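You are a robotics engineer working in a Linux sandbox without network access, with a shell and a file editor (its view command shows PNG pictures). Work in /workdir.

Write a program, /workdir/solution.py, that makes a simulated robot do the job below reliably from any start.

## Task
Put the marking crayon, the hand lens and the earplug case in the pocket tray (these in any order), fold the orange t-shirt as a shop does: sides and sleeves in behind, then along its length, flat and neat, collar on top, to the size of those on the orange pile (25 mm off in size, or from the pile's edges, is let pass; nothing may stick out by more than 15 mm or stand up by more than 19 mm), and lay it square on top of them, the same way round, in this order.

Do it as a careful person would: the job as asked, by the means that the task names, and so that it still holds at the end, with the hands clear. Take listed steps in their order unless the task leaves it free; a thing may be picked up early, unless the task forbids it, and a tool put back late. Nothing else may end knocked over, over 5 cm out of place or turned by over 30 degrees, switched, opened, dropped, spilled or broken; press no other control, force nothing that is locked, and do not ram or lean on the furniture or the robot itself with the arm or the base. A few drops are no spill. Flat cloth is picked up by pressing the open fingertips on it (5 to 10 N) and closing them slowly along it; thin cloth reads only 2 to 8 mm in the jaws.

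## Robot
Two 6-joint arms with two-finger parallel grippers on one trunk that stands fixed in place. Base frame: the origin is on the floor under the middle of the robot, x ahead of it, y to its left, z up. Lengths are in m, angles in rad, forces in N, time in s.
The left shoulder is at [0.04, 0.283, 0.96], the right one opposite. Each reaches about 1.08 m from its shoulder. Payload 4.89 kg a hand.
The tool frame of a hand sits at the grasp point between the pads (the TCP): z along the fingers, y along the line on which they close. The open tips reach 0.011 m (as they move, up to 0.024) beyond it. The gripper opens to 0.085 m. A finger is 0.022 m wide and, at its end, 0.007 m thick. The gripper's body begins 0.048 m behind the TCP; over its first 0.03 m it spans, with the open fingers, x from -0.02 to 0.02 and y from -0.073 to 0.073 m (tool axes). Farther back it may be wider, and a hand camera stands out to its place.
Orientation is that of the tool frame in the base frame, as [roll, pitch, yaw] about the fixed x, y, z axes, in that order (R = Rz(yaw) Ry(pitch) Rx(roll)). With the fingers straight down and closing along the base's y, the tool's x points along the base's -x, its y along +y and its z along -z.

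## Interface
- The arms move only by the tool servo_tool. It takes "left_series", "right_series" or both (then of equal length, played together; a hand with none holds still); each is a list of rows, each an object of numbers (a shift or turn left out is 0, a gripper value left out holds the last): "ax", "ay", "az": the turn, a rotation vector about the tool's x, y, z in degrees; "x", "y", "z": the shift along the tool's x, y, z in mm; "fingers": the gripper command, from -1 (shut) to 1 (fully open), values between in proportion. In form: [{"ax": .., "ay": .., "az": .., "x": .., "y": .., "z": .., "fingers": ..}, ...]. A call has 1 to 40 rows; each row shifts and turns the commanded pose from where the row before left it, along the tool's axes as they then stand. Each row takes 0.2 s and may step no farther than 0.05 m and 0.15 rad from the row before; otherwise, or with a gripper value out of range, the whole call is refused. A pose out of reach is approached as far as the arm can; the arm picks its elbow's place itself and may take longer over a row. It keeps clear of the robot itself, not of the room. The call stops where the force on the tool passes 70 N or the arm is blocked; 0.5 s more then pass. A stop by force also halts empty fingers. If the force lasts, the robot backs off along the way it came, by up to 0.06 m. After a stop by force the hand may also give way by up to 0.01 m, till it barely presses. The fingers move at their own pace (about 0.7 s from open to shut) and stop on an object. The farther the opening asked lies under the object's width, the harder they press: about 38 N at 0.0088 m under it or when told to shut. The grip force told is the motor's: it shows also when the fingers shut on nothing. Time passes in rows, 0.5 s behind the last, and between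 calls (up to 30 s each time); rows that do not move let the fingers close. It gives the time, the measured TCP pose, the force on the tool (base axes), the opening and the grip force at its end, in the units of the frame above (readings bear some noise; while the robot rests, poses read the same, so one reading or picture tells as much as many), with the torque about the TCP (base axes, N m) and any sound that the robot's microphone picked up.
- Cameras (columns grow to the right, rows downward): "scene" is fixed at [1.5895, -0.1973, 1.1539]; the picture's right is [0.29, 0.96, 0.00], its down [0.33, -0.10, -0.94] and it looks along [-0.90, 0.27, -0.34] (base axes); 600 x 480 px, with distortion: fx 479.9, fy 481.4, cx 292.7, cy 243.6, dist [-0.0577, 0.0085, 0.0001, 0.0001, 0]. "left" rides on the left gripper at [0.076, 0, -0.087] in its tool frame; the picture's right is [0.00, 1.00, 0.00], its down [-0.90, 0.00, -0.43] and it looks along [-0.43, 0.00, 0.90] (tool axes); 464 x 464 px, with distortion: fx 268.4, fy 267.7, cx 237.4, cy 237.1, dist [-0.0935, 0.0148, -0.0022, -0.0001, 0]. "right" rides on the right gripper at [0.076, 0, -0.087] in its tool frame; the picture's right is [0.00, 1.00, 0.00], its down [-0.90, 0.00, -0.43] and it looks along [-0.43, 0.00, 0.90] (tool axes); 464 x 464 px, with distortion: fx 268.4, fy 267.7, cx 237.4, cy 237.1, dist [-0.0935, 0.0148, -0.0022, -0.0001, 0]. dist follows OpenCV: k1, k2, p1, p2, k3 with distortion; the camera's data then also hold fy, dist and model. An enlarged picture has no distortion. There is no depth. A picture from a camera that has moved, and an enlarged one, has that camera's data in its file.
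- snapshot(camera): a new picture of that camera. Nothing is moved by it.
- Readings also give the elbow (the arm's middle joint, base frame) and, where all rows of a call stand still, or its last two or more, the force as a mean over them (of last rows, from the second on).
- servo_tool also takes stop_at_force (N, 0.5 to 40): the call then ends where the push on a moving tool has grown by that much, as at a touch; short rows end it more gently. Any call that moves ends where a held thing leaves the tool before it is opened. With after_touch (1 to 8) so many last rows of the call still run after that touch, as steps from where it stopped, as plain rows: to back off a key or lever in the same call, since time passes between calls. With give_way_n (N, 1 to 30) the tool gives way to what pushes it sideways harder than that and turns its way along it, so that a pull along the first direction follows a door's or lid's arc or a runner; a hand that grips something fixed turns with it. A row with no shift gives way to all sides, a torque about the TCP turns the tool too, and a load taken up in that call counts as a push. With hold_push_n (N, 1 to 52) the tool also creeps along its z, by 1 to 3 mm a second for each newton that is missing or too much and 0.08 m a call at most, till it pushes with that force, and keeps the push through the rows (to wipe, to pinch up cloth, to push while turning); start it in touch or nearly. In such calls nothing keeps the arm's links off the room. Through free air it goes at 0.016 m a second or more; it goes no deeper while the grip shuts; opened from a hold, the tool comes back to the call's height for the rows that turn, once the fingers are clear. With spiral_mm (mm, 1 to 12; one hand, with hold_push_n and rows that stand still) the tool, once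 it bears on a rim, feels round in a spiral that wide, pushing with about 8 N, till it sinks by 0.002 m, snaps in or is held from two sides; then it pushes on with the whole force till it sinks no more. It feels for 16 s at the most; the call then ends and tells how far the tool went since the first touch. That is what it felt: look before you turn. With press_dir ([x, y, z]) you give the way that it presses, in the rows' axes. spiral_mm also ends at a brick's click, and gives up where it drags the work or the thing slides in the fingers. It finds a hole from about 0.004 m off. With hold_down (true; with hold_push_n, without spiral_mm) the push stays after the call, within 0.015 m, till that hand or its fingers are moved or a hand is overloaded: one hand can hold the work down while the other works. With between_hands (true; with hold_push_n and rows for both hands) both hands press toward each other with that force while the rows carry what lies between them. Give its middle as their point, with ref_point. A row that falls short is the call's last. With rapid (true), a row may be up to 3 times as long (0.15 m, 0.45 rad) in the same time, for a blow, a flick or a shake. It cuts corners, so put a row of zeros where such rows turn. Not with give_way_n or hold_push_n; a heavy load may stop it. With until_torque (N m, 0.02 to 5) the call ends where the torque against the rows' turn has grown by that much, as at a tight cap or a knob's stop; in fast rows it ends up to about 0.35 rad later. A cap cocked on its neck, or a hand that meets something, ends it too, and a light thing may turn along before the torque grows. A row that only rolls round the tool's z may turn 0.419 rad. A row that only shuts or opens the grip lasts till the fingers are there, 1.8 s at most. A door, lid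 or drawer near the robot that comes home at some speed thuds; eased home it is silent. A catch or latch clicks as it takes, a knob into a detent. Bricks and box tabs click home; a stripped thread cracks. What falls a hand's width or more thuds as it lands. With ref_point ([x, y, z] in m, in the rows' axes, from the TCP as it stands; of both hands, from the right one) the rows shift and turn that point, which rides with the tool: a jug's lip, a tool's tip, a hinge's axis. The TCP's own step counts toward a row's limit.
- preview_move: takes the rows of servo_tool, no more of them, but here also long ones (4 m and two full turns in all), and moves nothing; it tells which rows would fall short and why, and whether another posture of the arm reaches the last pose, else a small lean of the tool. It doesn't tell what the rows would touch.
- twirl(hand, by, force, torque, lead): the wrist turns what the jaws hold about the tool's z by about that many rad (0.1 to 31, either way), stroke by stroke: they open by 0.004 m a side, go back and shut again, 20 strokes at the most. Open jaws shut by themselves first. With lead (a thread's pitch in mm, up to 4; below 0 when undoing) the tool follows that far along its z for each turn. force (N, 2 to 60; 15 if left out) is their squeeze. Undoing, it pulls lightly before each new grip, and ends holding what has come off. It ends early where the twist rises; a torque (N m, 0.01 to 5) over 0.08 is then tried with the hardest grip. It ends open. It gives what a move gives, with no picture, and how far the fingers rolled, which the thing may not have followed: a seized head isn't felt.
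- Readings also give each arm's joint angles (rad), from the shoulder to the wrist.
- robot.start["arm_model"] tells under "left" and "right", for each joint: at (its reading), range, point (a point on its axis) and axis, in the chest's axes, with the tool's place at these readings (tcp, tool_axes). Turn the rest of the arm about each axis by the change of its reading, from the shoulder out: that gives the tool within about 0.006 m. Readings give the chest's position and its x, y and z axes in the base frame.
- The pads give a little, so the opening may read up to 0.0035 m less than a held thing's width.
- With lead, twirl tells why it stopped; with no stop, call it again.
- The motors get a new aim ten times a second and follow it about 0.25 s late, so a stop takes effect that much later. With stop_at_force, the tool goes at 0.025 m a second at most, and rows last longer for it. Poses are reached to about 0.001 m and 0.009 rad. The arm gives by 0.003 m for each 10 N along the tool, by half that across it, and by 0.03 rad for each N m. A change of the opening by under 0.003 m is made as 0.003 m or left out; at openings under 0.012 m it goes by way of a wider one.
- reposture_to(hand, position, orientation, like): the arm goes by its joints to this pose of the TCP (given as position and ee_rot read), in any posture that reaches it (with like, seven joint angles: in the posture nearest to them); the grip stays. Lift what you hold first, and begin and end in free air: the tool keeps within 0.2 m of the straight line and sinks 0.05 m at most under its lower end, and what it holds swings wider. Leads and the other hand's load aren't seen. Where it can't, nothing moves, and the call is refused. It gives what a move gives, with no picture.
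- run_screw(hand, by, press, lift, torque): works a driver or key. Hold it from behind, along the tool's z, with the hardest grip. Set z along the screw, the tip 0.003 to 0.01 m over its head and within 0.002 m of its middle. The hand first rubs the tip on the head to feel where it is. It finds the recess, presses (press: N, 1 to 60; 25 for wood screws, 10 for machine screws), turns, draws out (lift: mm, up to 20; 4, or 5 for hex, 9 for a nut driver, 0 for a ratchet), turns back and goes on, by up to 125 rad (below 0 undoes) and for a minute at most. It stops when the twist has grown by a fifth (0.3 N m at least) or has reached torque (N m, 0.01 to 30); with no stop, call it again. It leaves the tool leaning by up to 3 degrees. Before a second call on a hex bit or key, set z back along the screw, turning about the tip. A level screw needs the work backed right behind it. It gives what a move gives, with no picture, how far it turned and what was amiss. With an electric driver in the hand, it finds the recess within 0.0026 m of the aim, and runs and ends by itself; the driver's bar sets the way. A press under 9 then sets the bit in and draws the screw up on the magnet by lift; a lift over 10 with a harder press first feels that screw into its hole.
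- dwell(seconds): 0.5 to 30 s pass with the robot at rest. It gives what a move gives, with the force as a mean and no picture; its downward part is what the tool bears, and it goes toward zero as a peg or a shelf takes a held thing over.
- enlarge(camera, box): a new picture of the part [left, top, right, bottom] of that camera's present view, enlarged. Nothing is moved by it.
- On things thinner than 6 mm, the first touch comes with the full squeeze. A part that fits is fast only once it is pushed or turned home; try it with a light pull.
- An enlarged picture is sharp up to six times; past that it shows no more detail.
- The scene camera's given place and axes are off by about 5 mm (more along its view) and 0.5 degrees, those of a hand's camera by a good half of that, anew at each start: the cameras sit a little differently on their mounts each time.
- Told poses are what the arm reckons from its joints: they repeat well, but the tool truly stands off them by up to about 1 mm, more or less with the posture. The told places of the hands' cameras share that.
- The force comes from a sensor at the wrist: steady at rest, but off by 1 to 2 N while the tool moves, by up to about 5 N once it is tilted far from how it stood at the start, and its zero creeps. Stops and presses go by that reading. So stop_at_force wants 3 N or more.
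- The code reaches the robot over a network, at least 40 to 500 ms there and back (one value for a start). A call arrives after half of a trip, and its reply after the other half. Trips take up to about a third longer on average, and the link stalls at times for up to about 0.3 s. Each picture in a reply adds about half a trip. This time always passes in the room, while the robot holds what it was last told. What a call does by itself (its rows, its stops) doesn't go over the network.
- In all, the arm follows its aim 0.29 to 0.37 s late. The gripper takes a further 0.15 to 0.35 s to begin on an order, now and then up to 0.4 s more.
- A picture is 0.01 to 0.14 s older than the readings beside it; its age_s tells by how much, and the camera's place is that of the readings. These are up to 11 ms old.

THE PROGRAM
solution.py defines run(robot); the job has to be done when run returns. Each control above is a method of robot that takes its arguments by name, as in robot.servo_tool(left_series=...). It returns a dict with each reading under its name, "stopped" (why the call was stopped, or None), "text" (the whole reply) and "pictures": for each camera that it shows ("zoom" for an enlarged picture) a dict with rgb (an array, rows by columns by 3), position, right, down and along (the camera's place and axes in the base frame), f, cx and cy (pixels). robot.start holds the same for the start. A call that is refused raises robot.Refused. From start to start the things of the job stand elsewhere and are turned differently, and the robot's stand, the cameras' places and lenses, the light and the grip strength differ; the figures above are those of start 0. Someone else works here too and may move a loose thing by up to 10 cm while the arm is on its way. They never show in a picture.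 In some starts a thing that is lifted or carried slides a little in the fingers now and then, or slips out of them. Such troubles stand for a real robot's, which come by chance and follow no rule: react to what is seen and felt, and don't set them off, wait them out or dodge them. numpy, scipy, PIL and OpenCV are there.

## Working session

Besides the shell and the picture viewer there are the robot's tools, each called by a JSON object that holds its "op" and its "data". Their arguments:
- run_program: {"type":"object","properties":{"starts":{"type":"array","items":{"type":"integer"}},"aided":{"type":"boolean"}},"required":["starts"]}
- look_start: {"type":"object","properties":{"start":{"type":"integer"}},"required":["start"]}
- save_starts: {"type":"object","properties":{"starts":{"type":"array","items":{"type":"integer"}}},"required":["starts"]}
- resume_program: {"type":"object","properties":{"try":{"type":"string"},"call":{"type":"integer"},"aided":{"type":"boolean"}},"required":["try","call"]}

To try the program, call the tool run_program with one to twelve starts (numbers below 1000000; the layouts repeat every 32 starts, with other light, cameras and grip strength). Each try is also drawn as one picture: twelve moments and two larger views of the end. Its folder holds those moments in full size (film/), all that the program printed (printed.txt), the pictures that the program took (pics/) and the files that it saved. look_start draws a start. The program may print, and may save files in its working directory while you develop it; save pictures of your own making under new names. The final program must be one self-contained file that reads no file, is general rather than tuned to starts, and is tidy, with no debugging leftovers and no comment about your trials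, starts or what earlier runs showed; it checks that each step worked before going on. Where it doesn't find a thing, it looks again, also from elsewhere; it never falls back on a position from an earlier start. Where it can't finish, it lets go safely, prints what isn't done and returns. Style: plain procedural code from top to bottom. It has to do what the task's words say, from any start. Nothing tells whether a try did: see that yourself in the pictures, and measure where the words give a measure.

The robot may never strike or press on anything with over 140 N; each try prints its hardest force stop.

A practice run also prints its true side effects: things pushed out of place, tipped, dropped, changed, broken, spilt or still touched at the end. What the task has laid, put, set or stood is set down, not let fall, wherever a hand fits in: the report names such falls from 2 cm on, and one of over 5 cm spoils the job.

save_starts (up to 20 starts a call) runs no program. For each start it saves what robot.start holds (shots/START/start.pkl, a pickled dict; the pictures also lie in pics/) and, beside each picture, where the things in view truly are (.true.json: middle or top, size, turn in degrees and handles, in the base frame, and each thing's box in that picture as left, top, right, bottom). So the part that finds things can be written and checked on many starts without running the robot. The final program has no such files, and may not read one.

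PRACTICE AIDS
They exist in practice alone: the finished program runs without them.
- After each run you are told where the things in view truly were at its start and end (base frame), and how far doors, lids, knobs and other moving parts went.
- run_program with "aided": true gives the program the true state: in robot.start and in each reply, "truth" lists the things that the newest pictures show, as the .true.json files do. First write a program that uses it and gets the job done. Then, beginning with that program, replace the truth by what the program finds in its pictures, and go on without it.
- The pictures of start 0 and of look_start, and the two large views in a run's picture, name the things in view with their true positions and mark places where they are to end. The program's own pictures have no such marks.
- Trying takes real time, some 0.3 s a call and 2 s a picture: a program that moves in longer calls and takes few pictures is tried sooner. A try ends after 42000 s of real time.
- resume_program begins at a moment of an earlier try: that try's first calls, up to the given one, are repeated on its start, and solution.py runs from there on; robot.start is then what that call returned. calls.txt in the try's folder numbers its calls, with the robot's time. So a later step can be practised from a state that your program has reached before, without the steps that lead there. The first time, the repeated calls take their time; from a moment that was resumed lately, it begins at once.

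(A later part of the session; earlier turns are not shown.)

```bash
cd /workdir && sed -n 1,300p src/d_cloth.py
```

```text
# ---------------------------------------------------------------- making room


def look_over(xy, hand=None):
    """A picture from high over a spot, with the other hand out of the way."""
    hand = hand or ("left" if xy[1] > 0.08 else "right")
    travel({hand: look_down(hand, xy[1], min(xy[0] - 0.13, 0.8)), OTHER[hand]: parking(OTHER[hand])},
           {hand: FULL_GAP for hand in HANDS})
    return picture(hand)


def tray_side():
    return corners_of(state["tray"])[:, 1].min()


def pile_side():
    return corners_of(state["pile"])[:, 1].max()


def look_at_tray(expected):
    for shift in OTHER_VIEWS:
        tray = find_tray(look_over(expected + np.multiply(shift, 0.5), "left"))
        log("tray", tray)  #DBG
        if tray:
            state["tray"] = tray
            return
    raise Trouble("the tray cannot be made out")


def look_at_pile(expected, beside=None):
    for shift in OTHER_VIEWS:
        pile = find_pile(look_over(expected + np.multiply(shift, 0.5), "right"), expected, beside)
        log("pile", pile)  #DBG
        if pile:
            state["pile"] = pile
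            return
    raise Trouble("the pile cannot be made out")


def slide_tray(goal):
    """Slides the tray sideways toward a spot by its left wall: drawn from inside to the left, pushed from outside to the right."""
    for _ in range(3):
        tray = state["tray"]
        way = unit(tray["heading"] + 90)
        distance = (goal - tray["centre"]) @ way
        if abs(distance) < 0.015:
            return
        beyond, slack, yaw, gap = (-0.024, 0.01, 0, 0.0) if distance > 0 else (0.036, 0.025, -90, FULL_GAP)
        start, way = tray["centre"] + (tray["width"] / 2 + beyond) * way, np.sign(distance) * way
        spots = start, start + (abs(distance) + slack) * way
        poses = [level_tips("left", spot, 0.013, tray["heading"] + yaw, gap) for spot in spots]
        if any(pose is None for pose in poses):
            return
        travel({"left": leaned("left", raised(poses[0], 0.03))}, {"left": gap})
        if not move({"left": [poses[0]]}, 0.005, stop_at_force=4):
            move({"left": [poses[1], shifted(poses[1], -0.006 * way)]}, 0.012)
        log("tray slid", st())  #DBG
        move({"left": [leaned("left", raised(where("left"), 0.05))]}, 0.025)
        look_at_tray(goal)


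def draw_pile(goal, beside=None):
    """Slides the bare pile to a spot, with the open fingertips pressed on its middle."""
    for _ in range(3):
        centre = state["pile"]["centre"]
        distance = np.linalg.norm(goal - centre)
        if distance < 0.015:
            return
        poses = [level_tips("right", spot, PILE_HEIGHT + 0.008, 0, FULL_GAP) for spot in (centre, goal)]
        if any(pose is None for pose in poses):
            raise Trouble("the pile is out of reach")
        lean = max((pose[4:] for pose in poses), key=np.linalg.norm)
        travel({"left": parking("left")})
        travel({"right": level_tips("right", centre, PILE_HEIGHT + 0.008, 0, FULL_GAP, lean)}, {"right": FULL_GAP})
        play({"right": [where("right")] * 6}, hold_push_n=9)
        move({"right": [shifted(where("right"), (goal - centre) * (1 + 0.005 / distance))]}, 0.02, hold_push_n=9)
        log("drawn", st())  #DBG
        look_at_pile(goal, beside)


def push_pile(home):
    """Pushes the pile back to where it stood, with the open fingertips against its foot."""
    for _ in range(8):
        pile = state["pile"]
        error = turned(home["centre"] - pile["centre"], -home["heading"])
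        if error[0] < 0.012 and abs(error[1]) < 0.02:
            return
        sideways = abs(error[1]) >= max(0.02, 0.3 * error[0])
        face = 90 * np.sign(error[1]) if sideways else 0
        local = turned(error, -face)
        local[1] = np.clip(local[1], -0.25 * local[0], 0.25 * local[0])
        way, depth = home["heading"] + face, state["size"][int(sideways)] / 2
        step = turned(local, way)
        touch = pile["centre"] - turned([depth + 0.008, depth * local[1] / local[0]], way)
        spots = (touch - 0.045 * unit(way), touch + step)
        poses = [tips_at("right", spot, 0.003, way, 8 * unit(way), FULL_GAP, way, 24) for spot in spots]
        log("push", error)  #DBG
        if any(pose is None for pose in poses):
            return
        travel({"right": raised(poses[0], 0.03)}, {"right": FULL_GAP})
        if not move({"right": [poses[0]]}, 0.005, stop_at_force=6):
            move({"right": [poses[1]]}, 0.02)
        log("pushed", st())  #DBG
        move({"right": [shifted(where("right"), -0.04 * unit(way), 0.01)]})
        look_at_pile(pile["centre"] + step)


def make_room():
    """Slides the tray, and if need be the pile, aside, so that the spread shirt fits where both hands reach it."""
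    tray, room = state["tray"], SHIRT_LENGTH + 0.01
    hem = np.clip(pile_side() + room, 0.21, 0.36)
    shift = min(hem + 0.06 - tray_side(), state["ends"][1] - 0.075 - tray["centre"][1], 0.16)
    if shift > 0.02:
        way = unit(tray["heading"] + 90)
        slide_tray(tray["centre"] + way * shift / way[1])
    hem = min(hem, tray_side() - 0.05)
    shift = min(pile_side() + room - hem, state["pile"]["centre"][1] - state["ends"][0] - 0.065)
    log("room", hem, shift, state["ends"])  #DBG
    if shift > 0.015:
        draw_pile(state["pile"]["centre"] - [0, shift])
    state["hem"] = min(max(hem, pile_side() + room - 0.01), tray_side() - 0.035)


# ---------------------------------------------------------------- handling cloth
# Both hands hold the cloth along a line. A stage of that line is [x, y, height of its middle, half its
# length, heading from the right hand to the left, height of the left hand over the middle, extra lean
# of the left hand (2) and of the right (2)].


def stage(centre, height, half, direction=90.0, tilt=0.0, leans=(0.0, 0.0, 0.0, 0.0)):
    return np.r_[centre, height, half, direction, tilt, leans]


def stage_between(left, right):
    """The stage with the fingertips at these two points (x, y, height)."""
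    line = np.subtract(left, right)
    middle = np.add(left, right) / 2
    return stage(middle[:2], middle[2], np.linalg.norm(line[:2]) / 2, wrap(heading(line) - 90) + 90, line[2] / 2)


def pinch_pose(hand, spot, yaw, gap, height=0.008, lean=(0.0, 0.0)):
    """The open fingertips on a spot; the jaws are turned a little where the hand would not reach otherwise."""
    toward = np.sign(wrap(outward_of(hand, spot) - yaw, 180))
    poses = (level_tips(hand, spot, height, yaw + toward * twist, gap, lean) for twist in (0, 12, 24, 36, 48))
    pose = next((pose for pose in poses if pose is not None), None)
    if pose is None:
        raise Trouble("the cloth lies out of reach")
    return pose


def pinch(poses, gaps, press):
    """Presses the open fingertips on the cloth, shuts them along it and lifts it a little."""
    log("pinch", {h: np.round(p, 3).tolist() for h, p in poses.items()})  #DBG
    shut = {hand: 0.0 for hand in poses}
    travel({hand: leaned(hand, raised(pose, 0.05)) for hand, pose in poses.items()}, gaps)
    move({hand: [pose] for hand, pose in poses.items()}, 0.025)
    if press:
        play({hand: [where(hand)] * 4 for hand in poses}, hold_push_n=press)
    log("down", st())  #DBG
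    if max(gaps.values()) > 0.06:
        play({hand: [where(hand)] * 2 for hand in poses}, shut, hold_push_n=press)
    else:
        set_gaps(shut)
    log("shut", st())  #DBG
    play({hand: [raised(where(hand), rise) for rise in (0.008, 0.02)] for hand in poses})
    log("held", st())  #DBG
    weak = [hand for hand in poses if reading(hand, "grip_force") < 8]
    if weak:
        play({hand: [raised(where(hand), rise) for rise in (0.001, 0.002, 0.003, 0.004)] for hand in weak},
             {hand: [0.0034, 0.0034, 0.0, 0.0] for hand in weak})
        log("again", st())  #DBG
    if not all(grips_something(hand) for hand in poses):
        raise Trouble("the cloth was not caught")


def take_line(spots, yaws, gaps, heights=(0.008, 0.008), leans=((0, 0), (0, 0)), press=9):
    """Pinches up the cloth at two spots (left, right) and returns that hold."""
    poses = {hand: pinch_pose(hand, *rest) for hand, *rest in zip(HANDS, spots, yaws, gaps, heights, leans)}
    pinch(poses, dict(zip(HANDS, gaps)), press)
    at = stage_between(*[np.r_[spot, where(hand)[2] - poses[hand][2] + height] for hand, spot, height in zip(HANDS, spots, heights)])
    return dict(stage=at, twist=[poses[hand][3] - at[4] for hand in HANDS], lean=[turned(poses[hand][4:], -at[4]) for hand in HANDS])


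def hold_poses(hold, at):
    poses = {}
    for i, hand in enumerate(HANDS):
        xy = at[:2] + SIDE[hand] * at[3] * unit(at[4])
        lean = turned(hold["lean"][i], at[4]) + at[6 + 2 * i:8 + 2 * i]
        poses[hand] = tips_at(hand, xy, at[2] + SIDE[hand] * at[5], hold["twist"][i] + at[4], lean)
    return poses


def can_hold(hold, at):
    return all(pose is not None for pose in hold_poses(hold, at).values())


def carry(hold, stages, step=0.042):
    """Takes the held line through the stages."""
    way, before = [], hold["stage"]
    for goal in stages:
        count = max(1, int(np.ceil(max(np.linalg.norm((goal - before)[:3]) / step, abs(goal[4] - before[4]) / 6))))
        way += [before + (goal - before) * (i + 1) / count for i in range(count)]
        before = goal
    poses = [hold_poses(hold, at) for at in way]
    if any(pose is None for pair in poses for pose in pair.values()):
        log("UNREACHABLE", np.array(stages))  #DBG
        raise Trouble("the cloth would have to be carried out of reach")
    stopped = move({hand: [pair[hand] for pair in poses] for hand in HANDS}, 0.0495)
    if stopped or not all(grips_something(hand) for hand in HANDS):
        raise Trouble("the cloth slipped or the hands were stopped")
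    hold["stage"] = way[-1]


def pull_taut(hold):
    """Moves the hands apart, in ever smaller steps, until the cloth between them draws."""
    for _ in range(10):
        at = hold["stage"].copy()
        pull = (reading("right", "wrist_force") - reading("left", "wrist_force"))[:2] @ unit(at[4]) / 2
        log("taut", at[3] * 2, pull)  #DBG
        if pull > 1.2 or 2 * at[3] > SHIRT_LENGTH - 0.06:
            return
        at[3] += np.clip((0.31 - at[3]) / 3, 0.006, 0.018)
        carry(hold, [at])


def let_go(wipe=(0.0, 0.0), rise=0.004, hands=HANDS):
    """Opens the hands and draws them off the cloth: along it, which unrolls what was pinched up, and then upward."""
    play({hand: [raised(where(hand), up) for up in (0.0005, 0.001, 0.0015, 0.002)] for hand in hands},
         {hand: 0.03 for hand in hands})
    ways = {}
    for hand in hands:
        options = [leaned(hand, shifted(where(hand), np.multiply(wipe, share), rise)) for share in (1, 0.8, 0.6, 0.4, 0)]
        end = next((pose for pose in options if reachable(hand, pose)), options[-1])
        ways[hand] = [end, leaned(hand, raised(end, 0.05))]
    move(ways, 0.03)


def trail(hand):
    """Lifts the cloth that one hand holds high over the table and lays it out toward that hand's side."""
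    start, x, y = where(hand), state["edge"] + 0.24, state["hem"] - SHIRT_LENGTH / 2
    path = ((start[:2], 0.58), ((x, y - 0.12 * SIDE[hand]), 0.58), ((x, y + 0.2 * SIDE[hand]), 0.14), ((x, y + 0.28 * SIDE[hand]), 0.07))
    move({hand: [leaned(hand, make_pose(xy, TABLE + height, start[3])) for xy, height in path]})


def lay_down():
    """After a mishap, lowers whatever the hands still hold onto the table and lets go of it."""
    holding = [hand for hand in HANDS if grips_something(hand)]
    for hand in HANDS:
        if hand not in holding:
            move({hand: [leaned(hand, raised(where(hand), 0.06))]}, gaps={hand: FULL_GAP})
            travel({hand: parking(hand)})
    if not holding:
        return
    middle = np.mean([where(hand) for hand in holding], 0)
    if middle[2] > TABLE + 0.13 and len(holding) == 1 and "hem" in state:
        trail(holding[0])
    elif middle[2] > TABLE + 0.13 or middle[0] < state["edge"]:
        step = np.array([state["edge"] + 0.32 - middle[0], 0.0])
        for share, z in ((0.6, max(middle[2], TABLE + 0.1)), (0.4, TABLE + 0.085)):
            move({hand: [leaned(hand, at_height(shifted(where(hand), share * step), z))] for hand in holding})
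    move({hand: [leaned(hand, at_height(where(hand), TABLE + 0.036))] for hand in holding}, 0.005, stop_at_force=6)
    let_go(hands=holding)


def draw_over_edge(hold):
    """Stretches the hanging shirt, lowers it before the table and draws it flat over the table's edge."""
    pull_taut(hold)
    film(state["tag"] + "hang")  #DBG
    edge, left = state["edge"], state["hem"] - 0.018
    half = min(hold["stage"][3], (left - pile_side() - 0.035) / 2)
    y, far = left - half, min(edge + 0.49, 1.075)
    while not can_hold(hold, stage((far + 0.035, y), 0.008, half)) and far > edge + 0.3:
        far -= 0.005
    carry(hold, [stage((edge - 0.12, y), 0.1, half), stage((edge + 0.02, y), 0.05, half),
                 stage((edge + 0.27, y), 0.025, half), stage((far, y), 0.008, half)], 0.048)
    log("laid", where("left"), where("right"))  #DBG
    let_go((0.02, 0.0))


def turn_over(spots, way):
    """Hangs the shirt from two spots along its length, so that what lies nearer falls behind, and lays its other face up."""
    hold = take_line(spots, (way - 180, way), (0.05, 0.05))
    x, half, edge = hold["stage"][0], hold["stage"][3], state["edge"]
    y = state["hem"] - 0.018 - half
    carry(hold, [stage((x + 0.05, y), 0.15, half), stage((x + 0.05, y), 0.42, half), stage((edge - 0.12, y), 0.48, half + 0.008)], 0.048)
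    draw_over_edge(hold)


# ---------------------------------------------------------------- measuring the shirt
# The shirt lies along y, its hem to the left and its collar to the right.


def look_at_shirt(y, height=0.006):
    for shift in OTHER_VIEWS:
        shirt = find_shirt([look_over(np.add([0.82, y], shift))], height)
        film(state["tag"])  #DBG
        if shirt:
            return shirt
```

```bash
cd /workdir && sed -n 300,580p src/d_cloth.py; cat src/e_run.py
```

```text
            return shirt
    raise Trouble("the shirt cannot be found")


def near_side(points):
    """The side of the body that is nearest to the robot: the heading of its normal and its offset."""
    hem = points[:, 1].max()
    return edge_line(points, 180, 0.05 - hem, 0.37 - hem)


def first_fold_line(shirt):
    """The near fold line of a shirt that lies face up: along its length, at a set distance from the print."""
    points, ink = shirt["points"], shirt["ink"]
    low, high = -ink[:, 0].max(), -ink[:, 0].min()
    ways = near_side(points)[0] - 90, edge_line(ink, 90, low + 0.015, high - 0.01)[0], edge_line(points, 90, low, high + 0.1)[0]
    way = np.median(ways)
    log("ways", np.array(ways))  #DBG
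    return way + 90, np.percentile(ink @ unit(way + 90), 99.5) + (state["size"][1] - PRINT_WIDTH) / 2


def lies_face_up(shirt):
    """Whether the shirt lies spread with its print up, its near side straight and its near shoulder not tucked under."""
    if shirt["ink"] is None or shirt["area"] < 0.2:
        return False
    normal, offset = first_fold_line(shirt)
    ends = ends_of(shirt["points"], normal, offset, 0.0)
    along, across = turned(shirt["points"], 90 - normal).T
    ink = turned(shirt["ink"], 90 - normal)
    flaps = [across[np.abs(along.max() - back - along) < 0.02].max() - offset for back in (0.1, 0.2, 0.3)]
    tuck = PRINT_TO_SHOULDER - np.percentile(ink[:, 0], 99) + ends[1] @ unit(normal - 90)
    log("face up?", shirt["area"], normal, np.array(flaps), "tuck", tuck, "ink", np.ptp(ink[:, 1]), np.array(ends))  #DBG
    return (abs(normal - 180) < 22 and 0.05 < min(flaps) and max(flaps) < 0.15 and tuck < 0.03
            and np.ptp(ink[:, 1]) > 0.65 * PRINT_WIDTH and min(end[0] for end in ends) > state["edge"] + 0.03)


def open_side(shirt):
    """The far fold (heading of its normal, offset), the body's widths from it, and the points of the open sleeve."""
    points = shirt["points"]
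    top, hem = points[:, 1].min(), points[:, 1].max()
    way, far = edge_line(points, 0, top + 0.08, hem - 0.04)
    depth = far - points @ unit(way)
    widths = np.array([depth[np.abs(hem - back - points[:, 1]) < 0.02].max(initial=0) for back in (0.05, 0.15, 0.25, 0.33)])
    return way, far, widths, points[(depth > widths.max() + 0.012) & (points[:, 1] < top + 0.3)]


def has_one_side_in(shirt):
    widths, sleeve = open_side(shirt)[2:]
    log("one side?", shirt["ink"] is None, widths, len(sleeve))  #DBG
    return shirt["ink"] is None and 0.34 < widths.min() and widths.max() < 0.425 and np.ptp(widths) < 0.04 and len(sleeve) > 400


def strip_of(shirt):
    """The shirt with its sides in, as a rectangle from collar to hem, and how far its sides stray from that."""
    points = shirt["points"]
    low, high = points[:, 1].min() + 0.07, points[:, 1].max() - 0.03
    near, far = edge_line(points, 180, -high, -low), edge_line(points, 0, low, high)
    way = (near[0] - 180 + far[0]) / 2 + 90
    along, across = turned(points, -way).T
    slices = [across[np.abs(along - place) < 0.01] for place in np.arange(along.min() + 0.05, along.max() - 0.02, 0.02)]
    sides = np.array([(part.min(), part.max()) for part in slices if len(part)])
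    typical = np.median(sides, 0)
    off_middle = np.abs(across - typical.mean())
    ends = along[off_middle < 0.095].min(), along[off_middle < 0.035].max()
    strip = dict(centre=turned([np.mean(ends), typical.mean()], way), heading=way, length=ends[1] - ends[0],
                 width=typical[1] - typical[0], stray=np.abs(sides - typical).max(), points=points)
    log("strip", {k: np.round(v, 3).tolist() for k, v in strip.items() if k != "points"}, np.round((sides - typical) * 1000).astype(int).T.tolist())  #DBG
    return strip


def is_folded(shirt, shortest, longest):
    strip = strip_of(shirt)
    return shortest < strip["length"] < longest and abs(strip["width"] - state["size"][1]) < 0.04 and strip["stray"] < 0.03


def progress_of(shirt, last):
    """How many steps of the fold the shirt shows: one more than before, as many as before, or none."""
    tests = {1: lies_face_up, 2: has_one_side_in,
             3: lambda seen: is_folded(seen, 0.63, 0.74), 4: lambda seen: is_folded(seen, 0.33, 0.44)}
    for done in (last + 1, last):
        try:
            if done in tests and tests[done](shirt):
                return done
        except Trouble:
            continue
    return 0


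# ---------------------------------------------------------------- folding


def open_heap(points):
    """Lifts the heap by the hem corner at its left end and the shoulder near its right end, and draws it flat."""
    middle, edge = points.mean(0), state["edge"]
    axis = heading(np.linalg.svd(points - middle, full_matrices=False)[2][0]) % 180
    local = turned(points - middle, -axis)
    along, reach = local[:, 0].min() + 0.105, local @ unit(-35)
    corner = local[reach > reach.max() - 0.025].mean(0)
    shoulder = along, local[np.abs(local[:, 0] - along) < 0.006, 1].max() - 0.05
    height = max(0.016 - 0.006 * state["heap_tries"], 0.004)
    state["heap_tries"] += 1
    hold = take_line(middle + turned([corner, shoulder], axis), (axis - 180, axis - 90), (0.03, 0.04), (0.003, height), press=0)
    state["heap_tries"] = None
    hold["twist"] = [-180.0, -90.0]
    lifted, half, y = hold["stage"] + 0.13 * np.eye(10)[2], hold["stage"][3] + 0.025, state["hem"] - SHIRT_LENGTH / 2
    carry(hold, [lifted, stage((edge + 0.04, y), 0.5, half - 0.005), stage((edge - 0.13, y), 0.46, half)], 0.048)
    draw_over_edge(hold)


def draw_out(points):
    """Lifts a shirt that lies short by its right end and lays it out at full length."""
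    spot = points[points[:, 1] < points[:, 1].min() + 0.012]
    spot = spot[np.argmin(np.abs(spot[:, 0] - max(np.median(spot[:, 0]), state["edge"] + 0.03)))] + [0, 0.008]
    travel({"left": parking("left")})
    pinch({"right": pinch_pose("right", spot, 0, 0.045)}, {"right": 0.045}, 9)
    trail("right")
    lay_down()


def spread(shirt):
    """One step toward a shirt that lies flat and face up. Each time it is turned over, its far side hangs out."""
    points = shirt["points"]
    if state["heap_tries"] is not None and shirt["area"] < 0.14:
        return open_heap(points)
    if np.ptp(points[:, 1]) < 0.48:
        return draw_out(points)
    normal, offset = near_side(points)
    if abs(normal - 180) < 22:
        for inset in np.arange(0.025, 0.16, 0.01):
            spots = ends_of(points, normal, offset - inset, 0.018)
            if min(spots[0][0], spots[1][0]) > state["edge"] + 0.03 and spots[0][1] - spots[1][1] > 0.44:
                return turn_over(spots, normal - 90)
    points = points[points[:, 0] > state["edge"] + 0.012]
    return turn_over([points[np.argmax(points @ unit(way))] - 0.025 * unit(way) for way in (135, 245)], 90)


def fold_first_side(shirt):
    """Turns the shirt face down about its near fold line, which leaves that side folded in."""
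    normal, offset = first_fold_line(shirt)
    turn_over(ends_of(shirt["points"], normal, offset, 0.018), normal - 90)


def fold_second_side(shirt):
    """Takes the open side by its hem corner and its cuff, draws the shirt to the table's edge and folds that side over."""
    edge, gap = state["edge"], 0.036
    way, far, widths, sleeve = open_side(shirt)
    corner = ends_of(shirt["points"], way, far - widths[0] + 0.015, 0.02)[1]
    upper, lower = [sleeve[np.argmax(sleeve @ unit(way + angle))] for angle in (195, 100)]
    cuff = upper + 0.15 * (lower - upper) + 0.024 * unit(heading(lower - upper) - 90)
    if cuff[0] < edge + 0.028:
        cuff = ends_of(sleeve, 0, edge + 0.028, 0.026)[0]
    local = turned([corner, cuff], -way)
    radii = far - (state["size"][1] + np.array([-0.012, 0.002])) - local[:, 0] - gap / 2
    spare = max(shirt["points"][:, 1].min() - pile_side() - 0.012, 0)
    ys = local[:, 1] - local[0, 1] + corner[1] - np.clip(corner[1] - 0.38, 0, spare)
    log("second", way, far, upper, lower, radii)  #DBG
    hold = take_line((corner, cuff), (way - 90, way + 90), (gap, gap))

    def arc(angle):
        c, s = unit(angle)
        return stage_between(*[(edge + 0.017 - radius * c, y, 0.016 + 0.75 * radius * s) for radius, y in zip(radii, ys)])

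    carry(hold, [arc(0)], 0.025)
    carry(hold, [arc(angle) for angle in range(12, 181, 12)])
    film("Claid")  #DBG
    let_go((0.03, 0.0), 0.006)


def find_collar_end(start, way, expected):
    """Where the strip's collar end and its middle now lie, along and across a line through start."""
    view = top_view([picture("right")], 0.01)
    along, across = np.moveaxis(turned(view["xy"] - start, -way), -1, 0)
    part = coloured(view, "orange") & (np.abs(along - expected) < 0.14) & (np.abs(across) < 0.2)
    found = blobs(view, opened(view, part & ~hidden_by(view, state["pile"], PILE_HEIGHT, 0.01), 0.006), 0.002)
    if not found:
        raise Trouble("the collar cannot be made out")
    collar = along[found[0] & (np.abs(across) < 0.095)].min(initial=expected + 0.14)
    sides = across[found[0] & (np.abs(along - collar - 0.065) < 0.012)]
    log("collar", expected, collar, sides.min(), sides.max(), start)  #DBG
    whole = len(sides) and abs(np.ptp(sides) - state["size"][1]) < 0.03
    return collar, (sides.min() + sides.max()) / 2 if whole else 0.0


def fold_length(shirt):
    """Takes the hem, draws the strip to where both hands reach its collar, and folds the hem over onto the shoulders."""
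    strip = strip_of(shirt)
    length, way, gap, inset = state["size"][0] + 0.02, strip["heading"], 0.055, 0.018
    along, across = turned(strip["points"] - strip["centre"], -way).T
    sides = across[np.abs(strip["length"] / 2 - 0.05 - along) < 0.015]
    spots = [spot_of(strip, strip["length"] / 2 - inset, place) for place in (sides.min() + 0.026, sides.max() - 0.026)]
    hold = take_line(spots, (way - 90, way - 90), (gap, gap), leans=((0, 0), 30 * unit(way - 90)), press=10)
    start, half = hold["stage"][:2], hold["stage"][3]
    state["strip_length"] = strip["length"]

    def at(along, height, apart=0.0, aside=0.0):
        return stage(start + turned([along, aside], way), height, half, way - 90, leans=apart * np.array([0, -12, -8, 30]))

    free = strip["length"] - inset - gap / 2 - length
    collar, lift = min(tray_side() - 0.035 - length, -0.12) - start[1], 0.22 - start[1]
    carry(hold, [at(-0.04, 0.14, 0.6), at(lift, strip["length"] + 0.05 - lift + collar, 1)], 0.035)
    film("Dlift")  #DBG
    carry(hold, [at(collar + length - 0.03, free, 1), at(collar + 0.19, 0.17)], 0.035)
    state["tag"] = "Dlook"  #DBG
    collar, middle = find_collar_end(start, way, collar)
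    end, aside = collar + length - free + 0.02, middle + 0.005
    carry(hold, [at(end + 0.04, 0.075, 0, aside), at(end, 0.018, 0, aside)], 0.03)
    film("Dlaid")  #DBG
    let_go(-0.055 * unit(way), 0.0)


def bring_pile(packet):
    """Slides the pile beside the folded shirt, where both hands reach over it."""
    look_at_pile(state["pile"]["centre"], packet)
    pile = state["pile"]
    y = packet["points"][:, 1].min() - 0.04 - (pile_side() - pile["centre"][1])
    for x in np.arange(min(state["edge"] + 0.2, pile["centre"][0]), state["edge"] + 0.09, -0.01):
        corner = np.array([x, y]) + turned([pile["length"] / 2 - 0.03, pile["width"] / 2 - 0.026], pile["heading"])
        if tips_at("left", corner, PILE_HEIGHT + 0.01, pile["heading"] - 90, 30 * unit(pile["heading"] - 90), most=4) is not None:
            break
    draw_pile(np.array([x, y]), packet)


def stack(shirt):
    """Takes the folded shirt by shoulders and hem, turns it in the air, and lays it face up on the pile."""
    packet = strip_of(shirt)
    bring_pile(packet)
    state["tag"] = "P"  #DBG
    packet = strip_of(look_at_shirt(packet["centre"][1], 0.012))
    way, length, pile = packet["heading"], packet["length"], state["pile"]
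    depth = np.clip(2 * length - state["strip_length"] + 0.044, 0.108, 0.14)
    hang, half, tip = length - depth, packet["width"] / 2 - 0.028, 5 * unit(way)
    spots = [spot_of(packet, depth - (FULL_GAP + length) / 2, side * half) for side in (1, -1)]
    hold = take_line(spots, (way - 90, way - 90), (FULL_GAP, FULL_GAP), leans=(tip + 30 * unit(way - 90), tip), press=10)
    start = hold["stage"][:2]

    def over_table(along, height):
        return stage(start + along * unit(way), height, half, way + 90, leans=(-4, -16, 0, 0))

    def over_pile(along, height):
        return stage(spot_of(pile, along + 0.021 - length / 2, 0.005), PILE_HEIGHT + height, half, pile["heading"] + 90.5)

    log("hang", hang, length, depth)  #DBG
    carry(hold, [over_table(0.04, 0.14), over_table(0.1, hang + 0.1)], 0.035)
    film("Elift")  #DBG
    carry(hold, [over_pile(-0.05, hang + 0.06)], 0.03)
    film("Ehang")  #DBG
    carry(hold, [over_pile(-0.045, hang - 0.025), over_pile(hang - 0.115, 0.11),
                 over_pile(hang - 0.055, 0.05), over_pile(hang - 0.003, 0.018)], 0.028)
    film("Elaid")  #DBG
    let_go(V["ewipe"] * unit(pile["heading"]))
    state["pile_height"] = PILE_HEIGHT + 0.015


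def fold_shirt():
    """Works through the steps of the fold. After each, the shirt as it then lies decides what comes next."""
    make_room()
    steps, done = (spread, fold_first_side, fold_second_side, fold_length, stack), -1
    y, state["heap_tries"] = (pile_side() + tray_side()) / 2, 0
    for _ in range(16):
        state["tag"] = "HABCDD"[done + 1]; state["tag"] += "r" * sum(t == state["tag"] for t in state.setdefault("tags", [])); state["tags"].append(state["tag"][0])  #DBG
        shirt = look_at_shirt(y)
        done = progress_of(shirt, done)
        log("STEP", done, "area", shirt["area"])  #DBG
        if time.time() - state["t0"] > V["cap"] + 900 * done: break  #DBG
        state["tag"] = "ABCDE"[done]  #DBG
        try:
            if done == 0 and state["hem"] - pile_side() < SHIRT_LENGTH - 0.06:
                make_room()
            steps[done](shirt)
            if steps[done] is stack:
                return
        except Trouble as trouble:
            print("Trying again:", trouble)
            log("TROUBLE", trouble, st()); film("T%d" % state["n"])  #DBG
            lay_down()
        y = 0.06 if done >= 3 else state["hem"] - SHIRT_LENGTH / 2
    raise Trouble("the shirt could not be folded")


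# ---------------------------------------------------------------- the job


def check_stack():
    """Looks whether the shirt lies print up, the right way round and within the outline that the bare pile had."""
    below = state["pile"]
    view = top_view([look_over(below["centre"], "right")], state["pile_height"], (0.4, 1.16, -1.0, 0.9))
    cv2.imwrite("E.png", np.clip(view["rgb"][..., ::-1] * 170, 0, 255).astype(np.uint8)); film("E")  #DBG
    cloth = opened(view, coloured(view, "orange"), 0.006)
    outside = area_of(view, cloth & ~inside(below, view["xy"], 0.028))
    printed = view["xy"][coloured(view, "purple") & inside(below, view["xy"])]
    log("stack", outside, len(printed), below)  #DBG
    stereo("S1")  #DBG
    if outside > 0.001 or len(printed) < 200 or (printed.mean(0) - below["centre"]) @ unit(below["heading"]) > 0.03:
        raise Trouble("the shirt does not lie square and face up on the pile")


def peek(tag):  #DBG
    state["tag"] = tag; c = state["pile"]["centre"]  #DBG
    travel({"right": leaned("right", make_pose((c[0] + 0.08, c[1]), 1.05))}); picture("right"); film(tag)  #DBG
def stereo(tag):  #DBG
    state["tag"] = tag; c = state["pile"]["centre"]  #DBG
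    for dy in (-0.07, 0.07):  #DBG
        travel({"right": leaned("right", make_pose((min(c[0] - 0.03, 0.84), c[1] + dy), 1.08))}); picture("right")  #DBG
    film(tag)  #DBG
def touch_shirt(spots, height, step):
    """Brings the open fingertips down on the stacked shirt, takes them through these spots of the pile and lifts them."""
    pile, gap = state["pile"], 0.07
    poses = [level_tips("right", spot_of(pile, *spot), PILE_HEIGHT + height, pile["heading"], gap) for spot in spots]
    if any(pose is None for pose in poses):
        return
    above = [leaned("right", raised(pose, 0.045)) for pose in poses]
    if np.linalg.norm(where("right")[:3] - above[0][:3]) > 0.2:
        travel({"right": above[0]}, {"right": gap})
    if move({"right": [above[0], *poses, above[-1]]}, step, {"right": gap}):
        move({"right": [leaned("right", raised(where("right"), 0.045))]})


def smooth_collar():
    """Strokes from the chest toward the collar, just clear of flat cloth, which lays down whatever is turned back."""
    travel({"left": parking("left")}, {"left": FULL_GAP})
    for height in (0.035, 0.029):
        peek("S0%d" % (height * 1000))  #DBG
        for across in (0.075, -0.075):
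            touch_shirt([(0.055, across), (0.2, across)], height, 0.02)


def pat_flat():
    """Pats the stacked shirt down with the fingertips, row by row from its chest to its fold."""
    stereo("S2")  #DBG
    for row, along in enumerate((0.05, 0.0, -0.05, -0.1, -0.14)):
        for across in ((0.077, -0.077), (-0.045, 0.045))[row % 2]:
            touch_shirt([(along, across)] * 2, 0.01, 0.03)
    stereo("S3")  #DBG


def return_pile(home):
    state["tag"] = "F"  #DBG
    look_at_pile(state["pile"]["centre"])
    push_pile(home)
    if np.linalg.norm(state["pile"]["centre"] - home["centre"]) > 0.045:
        raise Trouble("the pile is not back in its place")


def return_tray(home):
    state["tag"] = "F"  #DBG
    look_at_tray(state["tray"]["centre"])
    slide_tray(home["centre"])
    if np.linalg.norm(state["tray"]["centre"] - home["centre"]) > 0.045:
        raise Trouble("the tray is not back in its place")


def clear_hands():
    travel({hand: parking(hand) for hand in HANDS}, {hand: FULL_GAP for hand in HANDS})


def attempt(step, *arguments):
    """Runs a part of the job. If it cannot be finished, lets go safely and says so."""
    try:
        step(*arguments)
        return True
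    except (Trouble, state["robot"].Refused) as trouble:
        print("Not done:", trouble)
        log("FAIL", trouble, st()); film("X")  #DBG
    except Exception:  #DBG
        import traceback; log("FAIL", traceback.format_exc()[-700:], st()); film("X")  #DBG
    if step is not lay_down:
        attempt(lay_down)
    return False


def run(robot):
    state.update(robot=robot, reply=robot.start, gap={hand: FULL_GAP for hand in HANDS})
    state["aim"] = {hand: measured(hand) for hand in HANDS}
    state["t0"] = time.time(); i = int(os.getcwd().split("start")[-1]) // 32 % 12  #DBG
    V.update(cap=5400, ewipe=(0.05, 0.1)[i % 2])  #DBG
    log(i, V)  #DBG
    if attempt(find_places):
        attempt(stow_items)
        pile, tray = state["pile"], state["tray"]
        state["tag"] = "R"  #DBG
        stacked = attempt(fold_shirt)
        if stacked:
            attempt(smooth_collar)
            state["tag"] = "E"  #DBG
            attempt(check_stack)
        attempt(return_pile, pile)
        if stacked:
            attempt(pat_flat)
        attempt(return_tray, tray)
    attempt(clear_hands)
```

```bash
cd /workdir && cat tmp/t21.py; cat src/x_resume.py; cat dev/build.py; cat dev/judge.py
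```

```text
import sys,glob,pickle,re,cv2,numpy as np
sys.path.insert(0,'/workdir/dev')
from stack import G
globals().update({k:v for k,v in G.items() if not k.startswith('__')})
def creases(pic,pile):
    view = top_view([pic], 0.055, box_round(spot_of(pile, 0.1), 0.18), 0.0015)
    red = np.log(cv2.GaussianBlur(view["rgb"][..., 0], (0, 0), 1) + 0.02)
    dark = cv2.morphologyEx(red, cv2.MORPH_BLACKHAT, disc(view, 0.03))
    along, across = np.moveaxis(turned(view["xy"] - pile["centre"], -pile["heading"]), -1, 0)
    hue_ok = (view["saturation"] > 0.42) & ((view["hue"] < 36) | (view["hue"] > 350))
    cloth = ~grown(view, opened(view, ~hue_ok, 0.003) | ~view["seen"], 0.007)
    out=[]
    for side in (1,-1):
        zone = cloth & (along > 0.04) & (along < 0.175) & (across * side > 0.045) & (across * side < 0.13)
        out.append([round(area_of(view, zone & (dark > t))*1e6) for t in (.2,.3,.45)])
    im=np.clip(view['rgb'][...,::-1]*170,0,255).astype(np.uint8)
    zone = cloth & (along > 0.04) & (along < 0.175) & (np.abs(across) > 0.045) & (np.abs(across) < 0.13)
    im[zone&(dark>.3)]=(0,255,0)
    return out,im[60:200]
cells=[]
for d in sorted(glob.glob('runs/019_start*'))+sorted(glob.glob('runs/020_start*'))+sorted(glob.glob('runs/01[678]_start*')):
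    l=[l for l in open(d+'/log.txt') if '] stack ' in l]
    if not l: continue
    m=re.search(r"\[\s*([-\d.]+)\s*,\s*([-\d.]+)\s*\]\), 'length': ([\d.]+), 'width': ([\d.]+), 'heading': ([-\d.]+)",l[0]); cx,cy,ln,w,h=map(float,m.groups())
    pile=dict(centre=np.array([cx,cy]),heading=h,length=ln,width=w)
    fs=sorted(glob.glob(d+('/p*_S0*_right.pkl' if '019' in d else '/p*_S?_right.pkl')))
    for f in fs[:4]:
        o,im=creases(pickle.load(open(f,'rb'))[0],pile); im=im.copy()
        cv2.putText(im,d[5:8]+' '+d[-4:]+f.split('_')[-2],(2,11),0,.4,(0,0,0),1); cv2.putText(im,'%s %s'%(o[1],o[0]),(2,135),0,.42,(0,0,0),3); cv2.putText(im,'%s %s'%(o[1],o[0]),(2,135),0,.42,(255,255,255),1)
        cells.append(cv2.resize(im,(240,140)))
while len(cells)%6: cells.append(cells[0]*0)
cv2.imwrite('tmp/a.png',np.vstack([np.hstack(cells[i:i+6]) for i in range(0,len(cells),6)]))


def stroke(spots, gap=0.07, yaw=0, lean=0, step=0.02, shots=None):
    pile = state["pile"]
    poses = [tips_at("right", spot_of(pile, a, b), PILE_HEIGHT + h, pile["heading"] + yaw, lean * unit(pile["heading"]), gap, pile["heading"]) for a, b, h in spots]
    travel({"right": raised(poses[0], 0.04)}, {"right": gap})
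    if shots:
        for k, pose in enumerate(poses):
            move({"right": [pose]}, step); state["tag"] = shots + str(k); picture("right"); zoom(shots + str(k))
    else:
        move({"right": poses}, step)
    log("stroke", st())
    move({"right": [raised(where("right"), 0.05)]})


def zoom(tag):
    pic = state["robot"].start["pictures"].get("scene") or state.setdefault("sc", picture("scene"))
    u, v = project(pic, np.r_[spot_of(state["pile"], 0.1), 0.8])[:2]
    reply = state["robot"].enlarge(camera="scene", box=[int(u - 110), int(v - 70), int(u + 110), int(v + 60)])
    cv2.imwrite("z_%s.png" % tag, reply["pictures"]["zoom"]["rgb"][..., ::-1])


def begin(robot):
    state.update(robot=robot, reply=robot.start, gap={hand: 0.0 for hand in HANDS})
    state["aim"] = {hand: measured(hand) for hand in HANDS}
    state["t0"] = time.time()
    state.update(edge=0.634, pile_height=PILE_HEIGHT + 0.015, size=(0.365, 0.283),
                 pile=dict(centre=np.array([0.73658, -0.38992]), length=0.36074, width=0.28123, heading=2.7927))
    log("stack", 0, 0, state["pile"])
    return state["pile"]


def run(robot):
    pile = begin(robot)
    way = unit(pile["heading"])
    def shot(tag):
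        state["tag"] = tag
        for hand in HANDS: picture(hand)
        try: zoom(tag)
        except Exception as e: log("zoom", repr(e))
        log(tag, st(), where("left"), where("right"))
    shot("W0")
    play({hand: [raised(where(hand), up) for up in (0.0005, 0.001, 0.0015, 0.002)] for hand in HANDS}, {hand: 0.03 for hand in HANDS})
    shot("W1")
    for k in range(3):
        move({hand: [leaned(hand, shifted(where(hand), 0.033 * way, 0.0013))] for hand in HANDS}, 0.03)
        shot("W%d" % (k + 2))
    move({hand: [leaned(hand, raised(where(hand), 0.05))] for hand in HANDS}, 0.03)
    travel({"left": parking("left")}, {"left": FULL_GAP})
    peek("S0")
    for n, h in enumerate((0.048, 0.042, 0.036)):
        for across in (0.075, -0.075):
            stroke([(0.03, across, h), (0.2, across, h)])
        peek("S%d" % (n + 1))
import sys,re
final='--final' in sys.argv
fs=[a for a in sys.argv[1:] if not a.startswith('--')]
t=''.join(open('/workdir/src/'+f+'.py').read().rstrip('\n')+'\n' for f in fs)
if final:
    t=''.join(l for l in t.splitlines(True) if '#DBG' not in l)
    t=re.sub(r'\n{4,}','\n\n\n',t)
compile(t,'solution.py','exec')
open('/workdir/solution.py','w').write(t); print(len(t.splitlines()),'lines')
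"""python3 dev/judge.py RUN [tag]: true shirt corners in the frame of the pile's top body"""
import sys,glob,pickle,re,numpy as np
sys.path.insert(0,'/workdir/dev')
from stack import G
run=sys.argv[1]; tag=sys.argv[2] if len(sys.argv)>2 else 'S1'
for d in sorted(glob.glob(f'/workdir/runs/{run}_start*'),key=lambda d:int(d.split('start')[-1])):
    fs=sorted(glob.glob(f'{d}/p*_{tag}_*.pkl'))
    if not fs: continue
    allf=sorted(glob.glob(f'{d}/p*.pkl')); sh=None; pile=None
    for f in allf[:allf.index(fs[-1])+1][::-1]:
        T=pickle.load(open(f,'rb'))[1] or []
        sh=sh or next((t for t in T if t['name']=='orange t-shirt'),None)
        pile=next((t for t in T if t['name']=='folded orange t-shirt' and t['centre'][2]>.76),None)
        if pile: break
    l=[l for l in open(d+'/log.txt') if '] stack ' in l][0]
    m=re.search(r"\[\s*([-\d.]+)\s*,\s*([-\d.]+)\s*\]\), 'length': ([\d.]+), 'width': ([\d.]+), 'heading': ([-\d.]+)",l); cx,cy,ln,w,h=map(float,m.groups())
    o,hh=np.array(pile['centre'][:2]),pile['yaw']+90
    loc=lambda p:np.round(G['turned'](np.array(p)[...,:2]-o,-hh)*1000).astype(int)
    c=loc(sh['corners']); c=c[np.lexsort((c[:,1],c[:,0]>0))]
    print(d.split('start')[-1],f[-22:-4].split('/')[-1],'meas',loc([cx,cy]),round(h-hh,1),'corners',c.tolist(),'neck',loc(sh['neck']),'hem',loc(sh['own_corners'])[:2,0],'top',sh['top_z'])
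```

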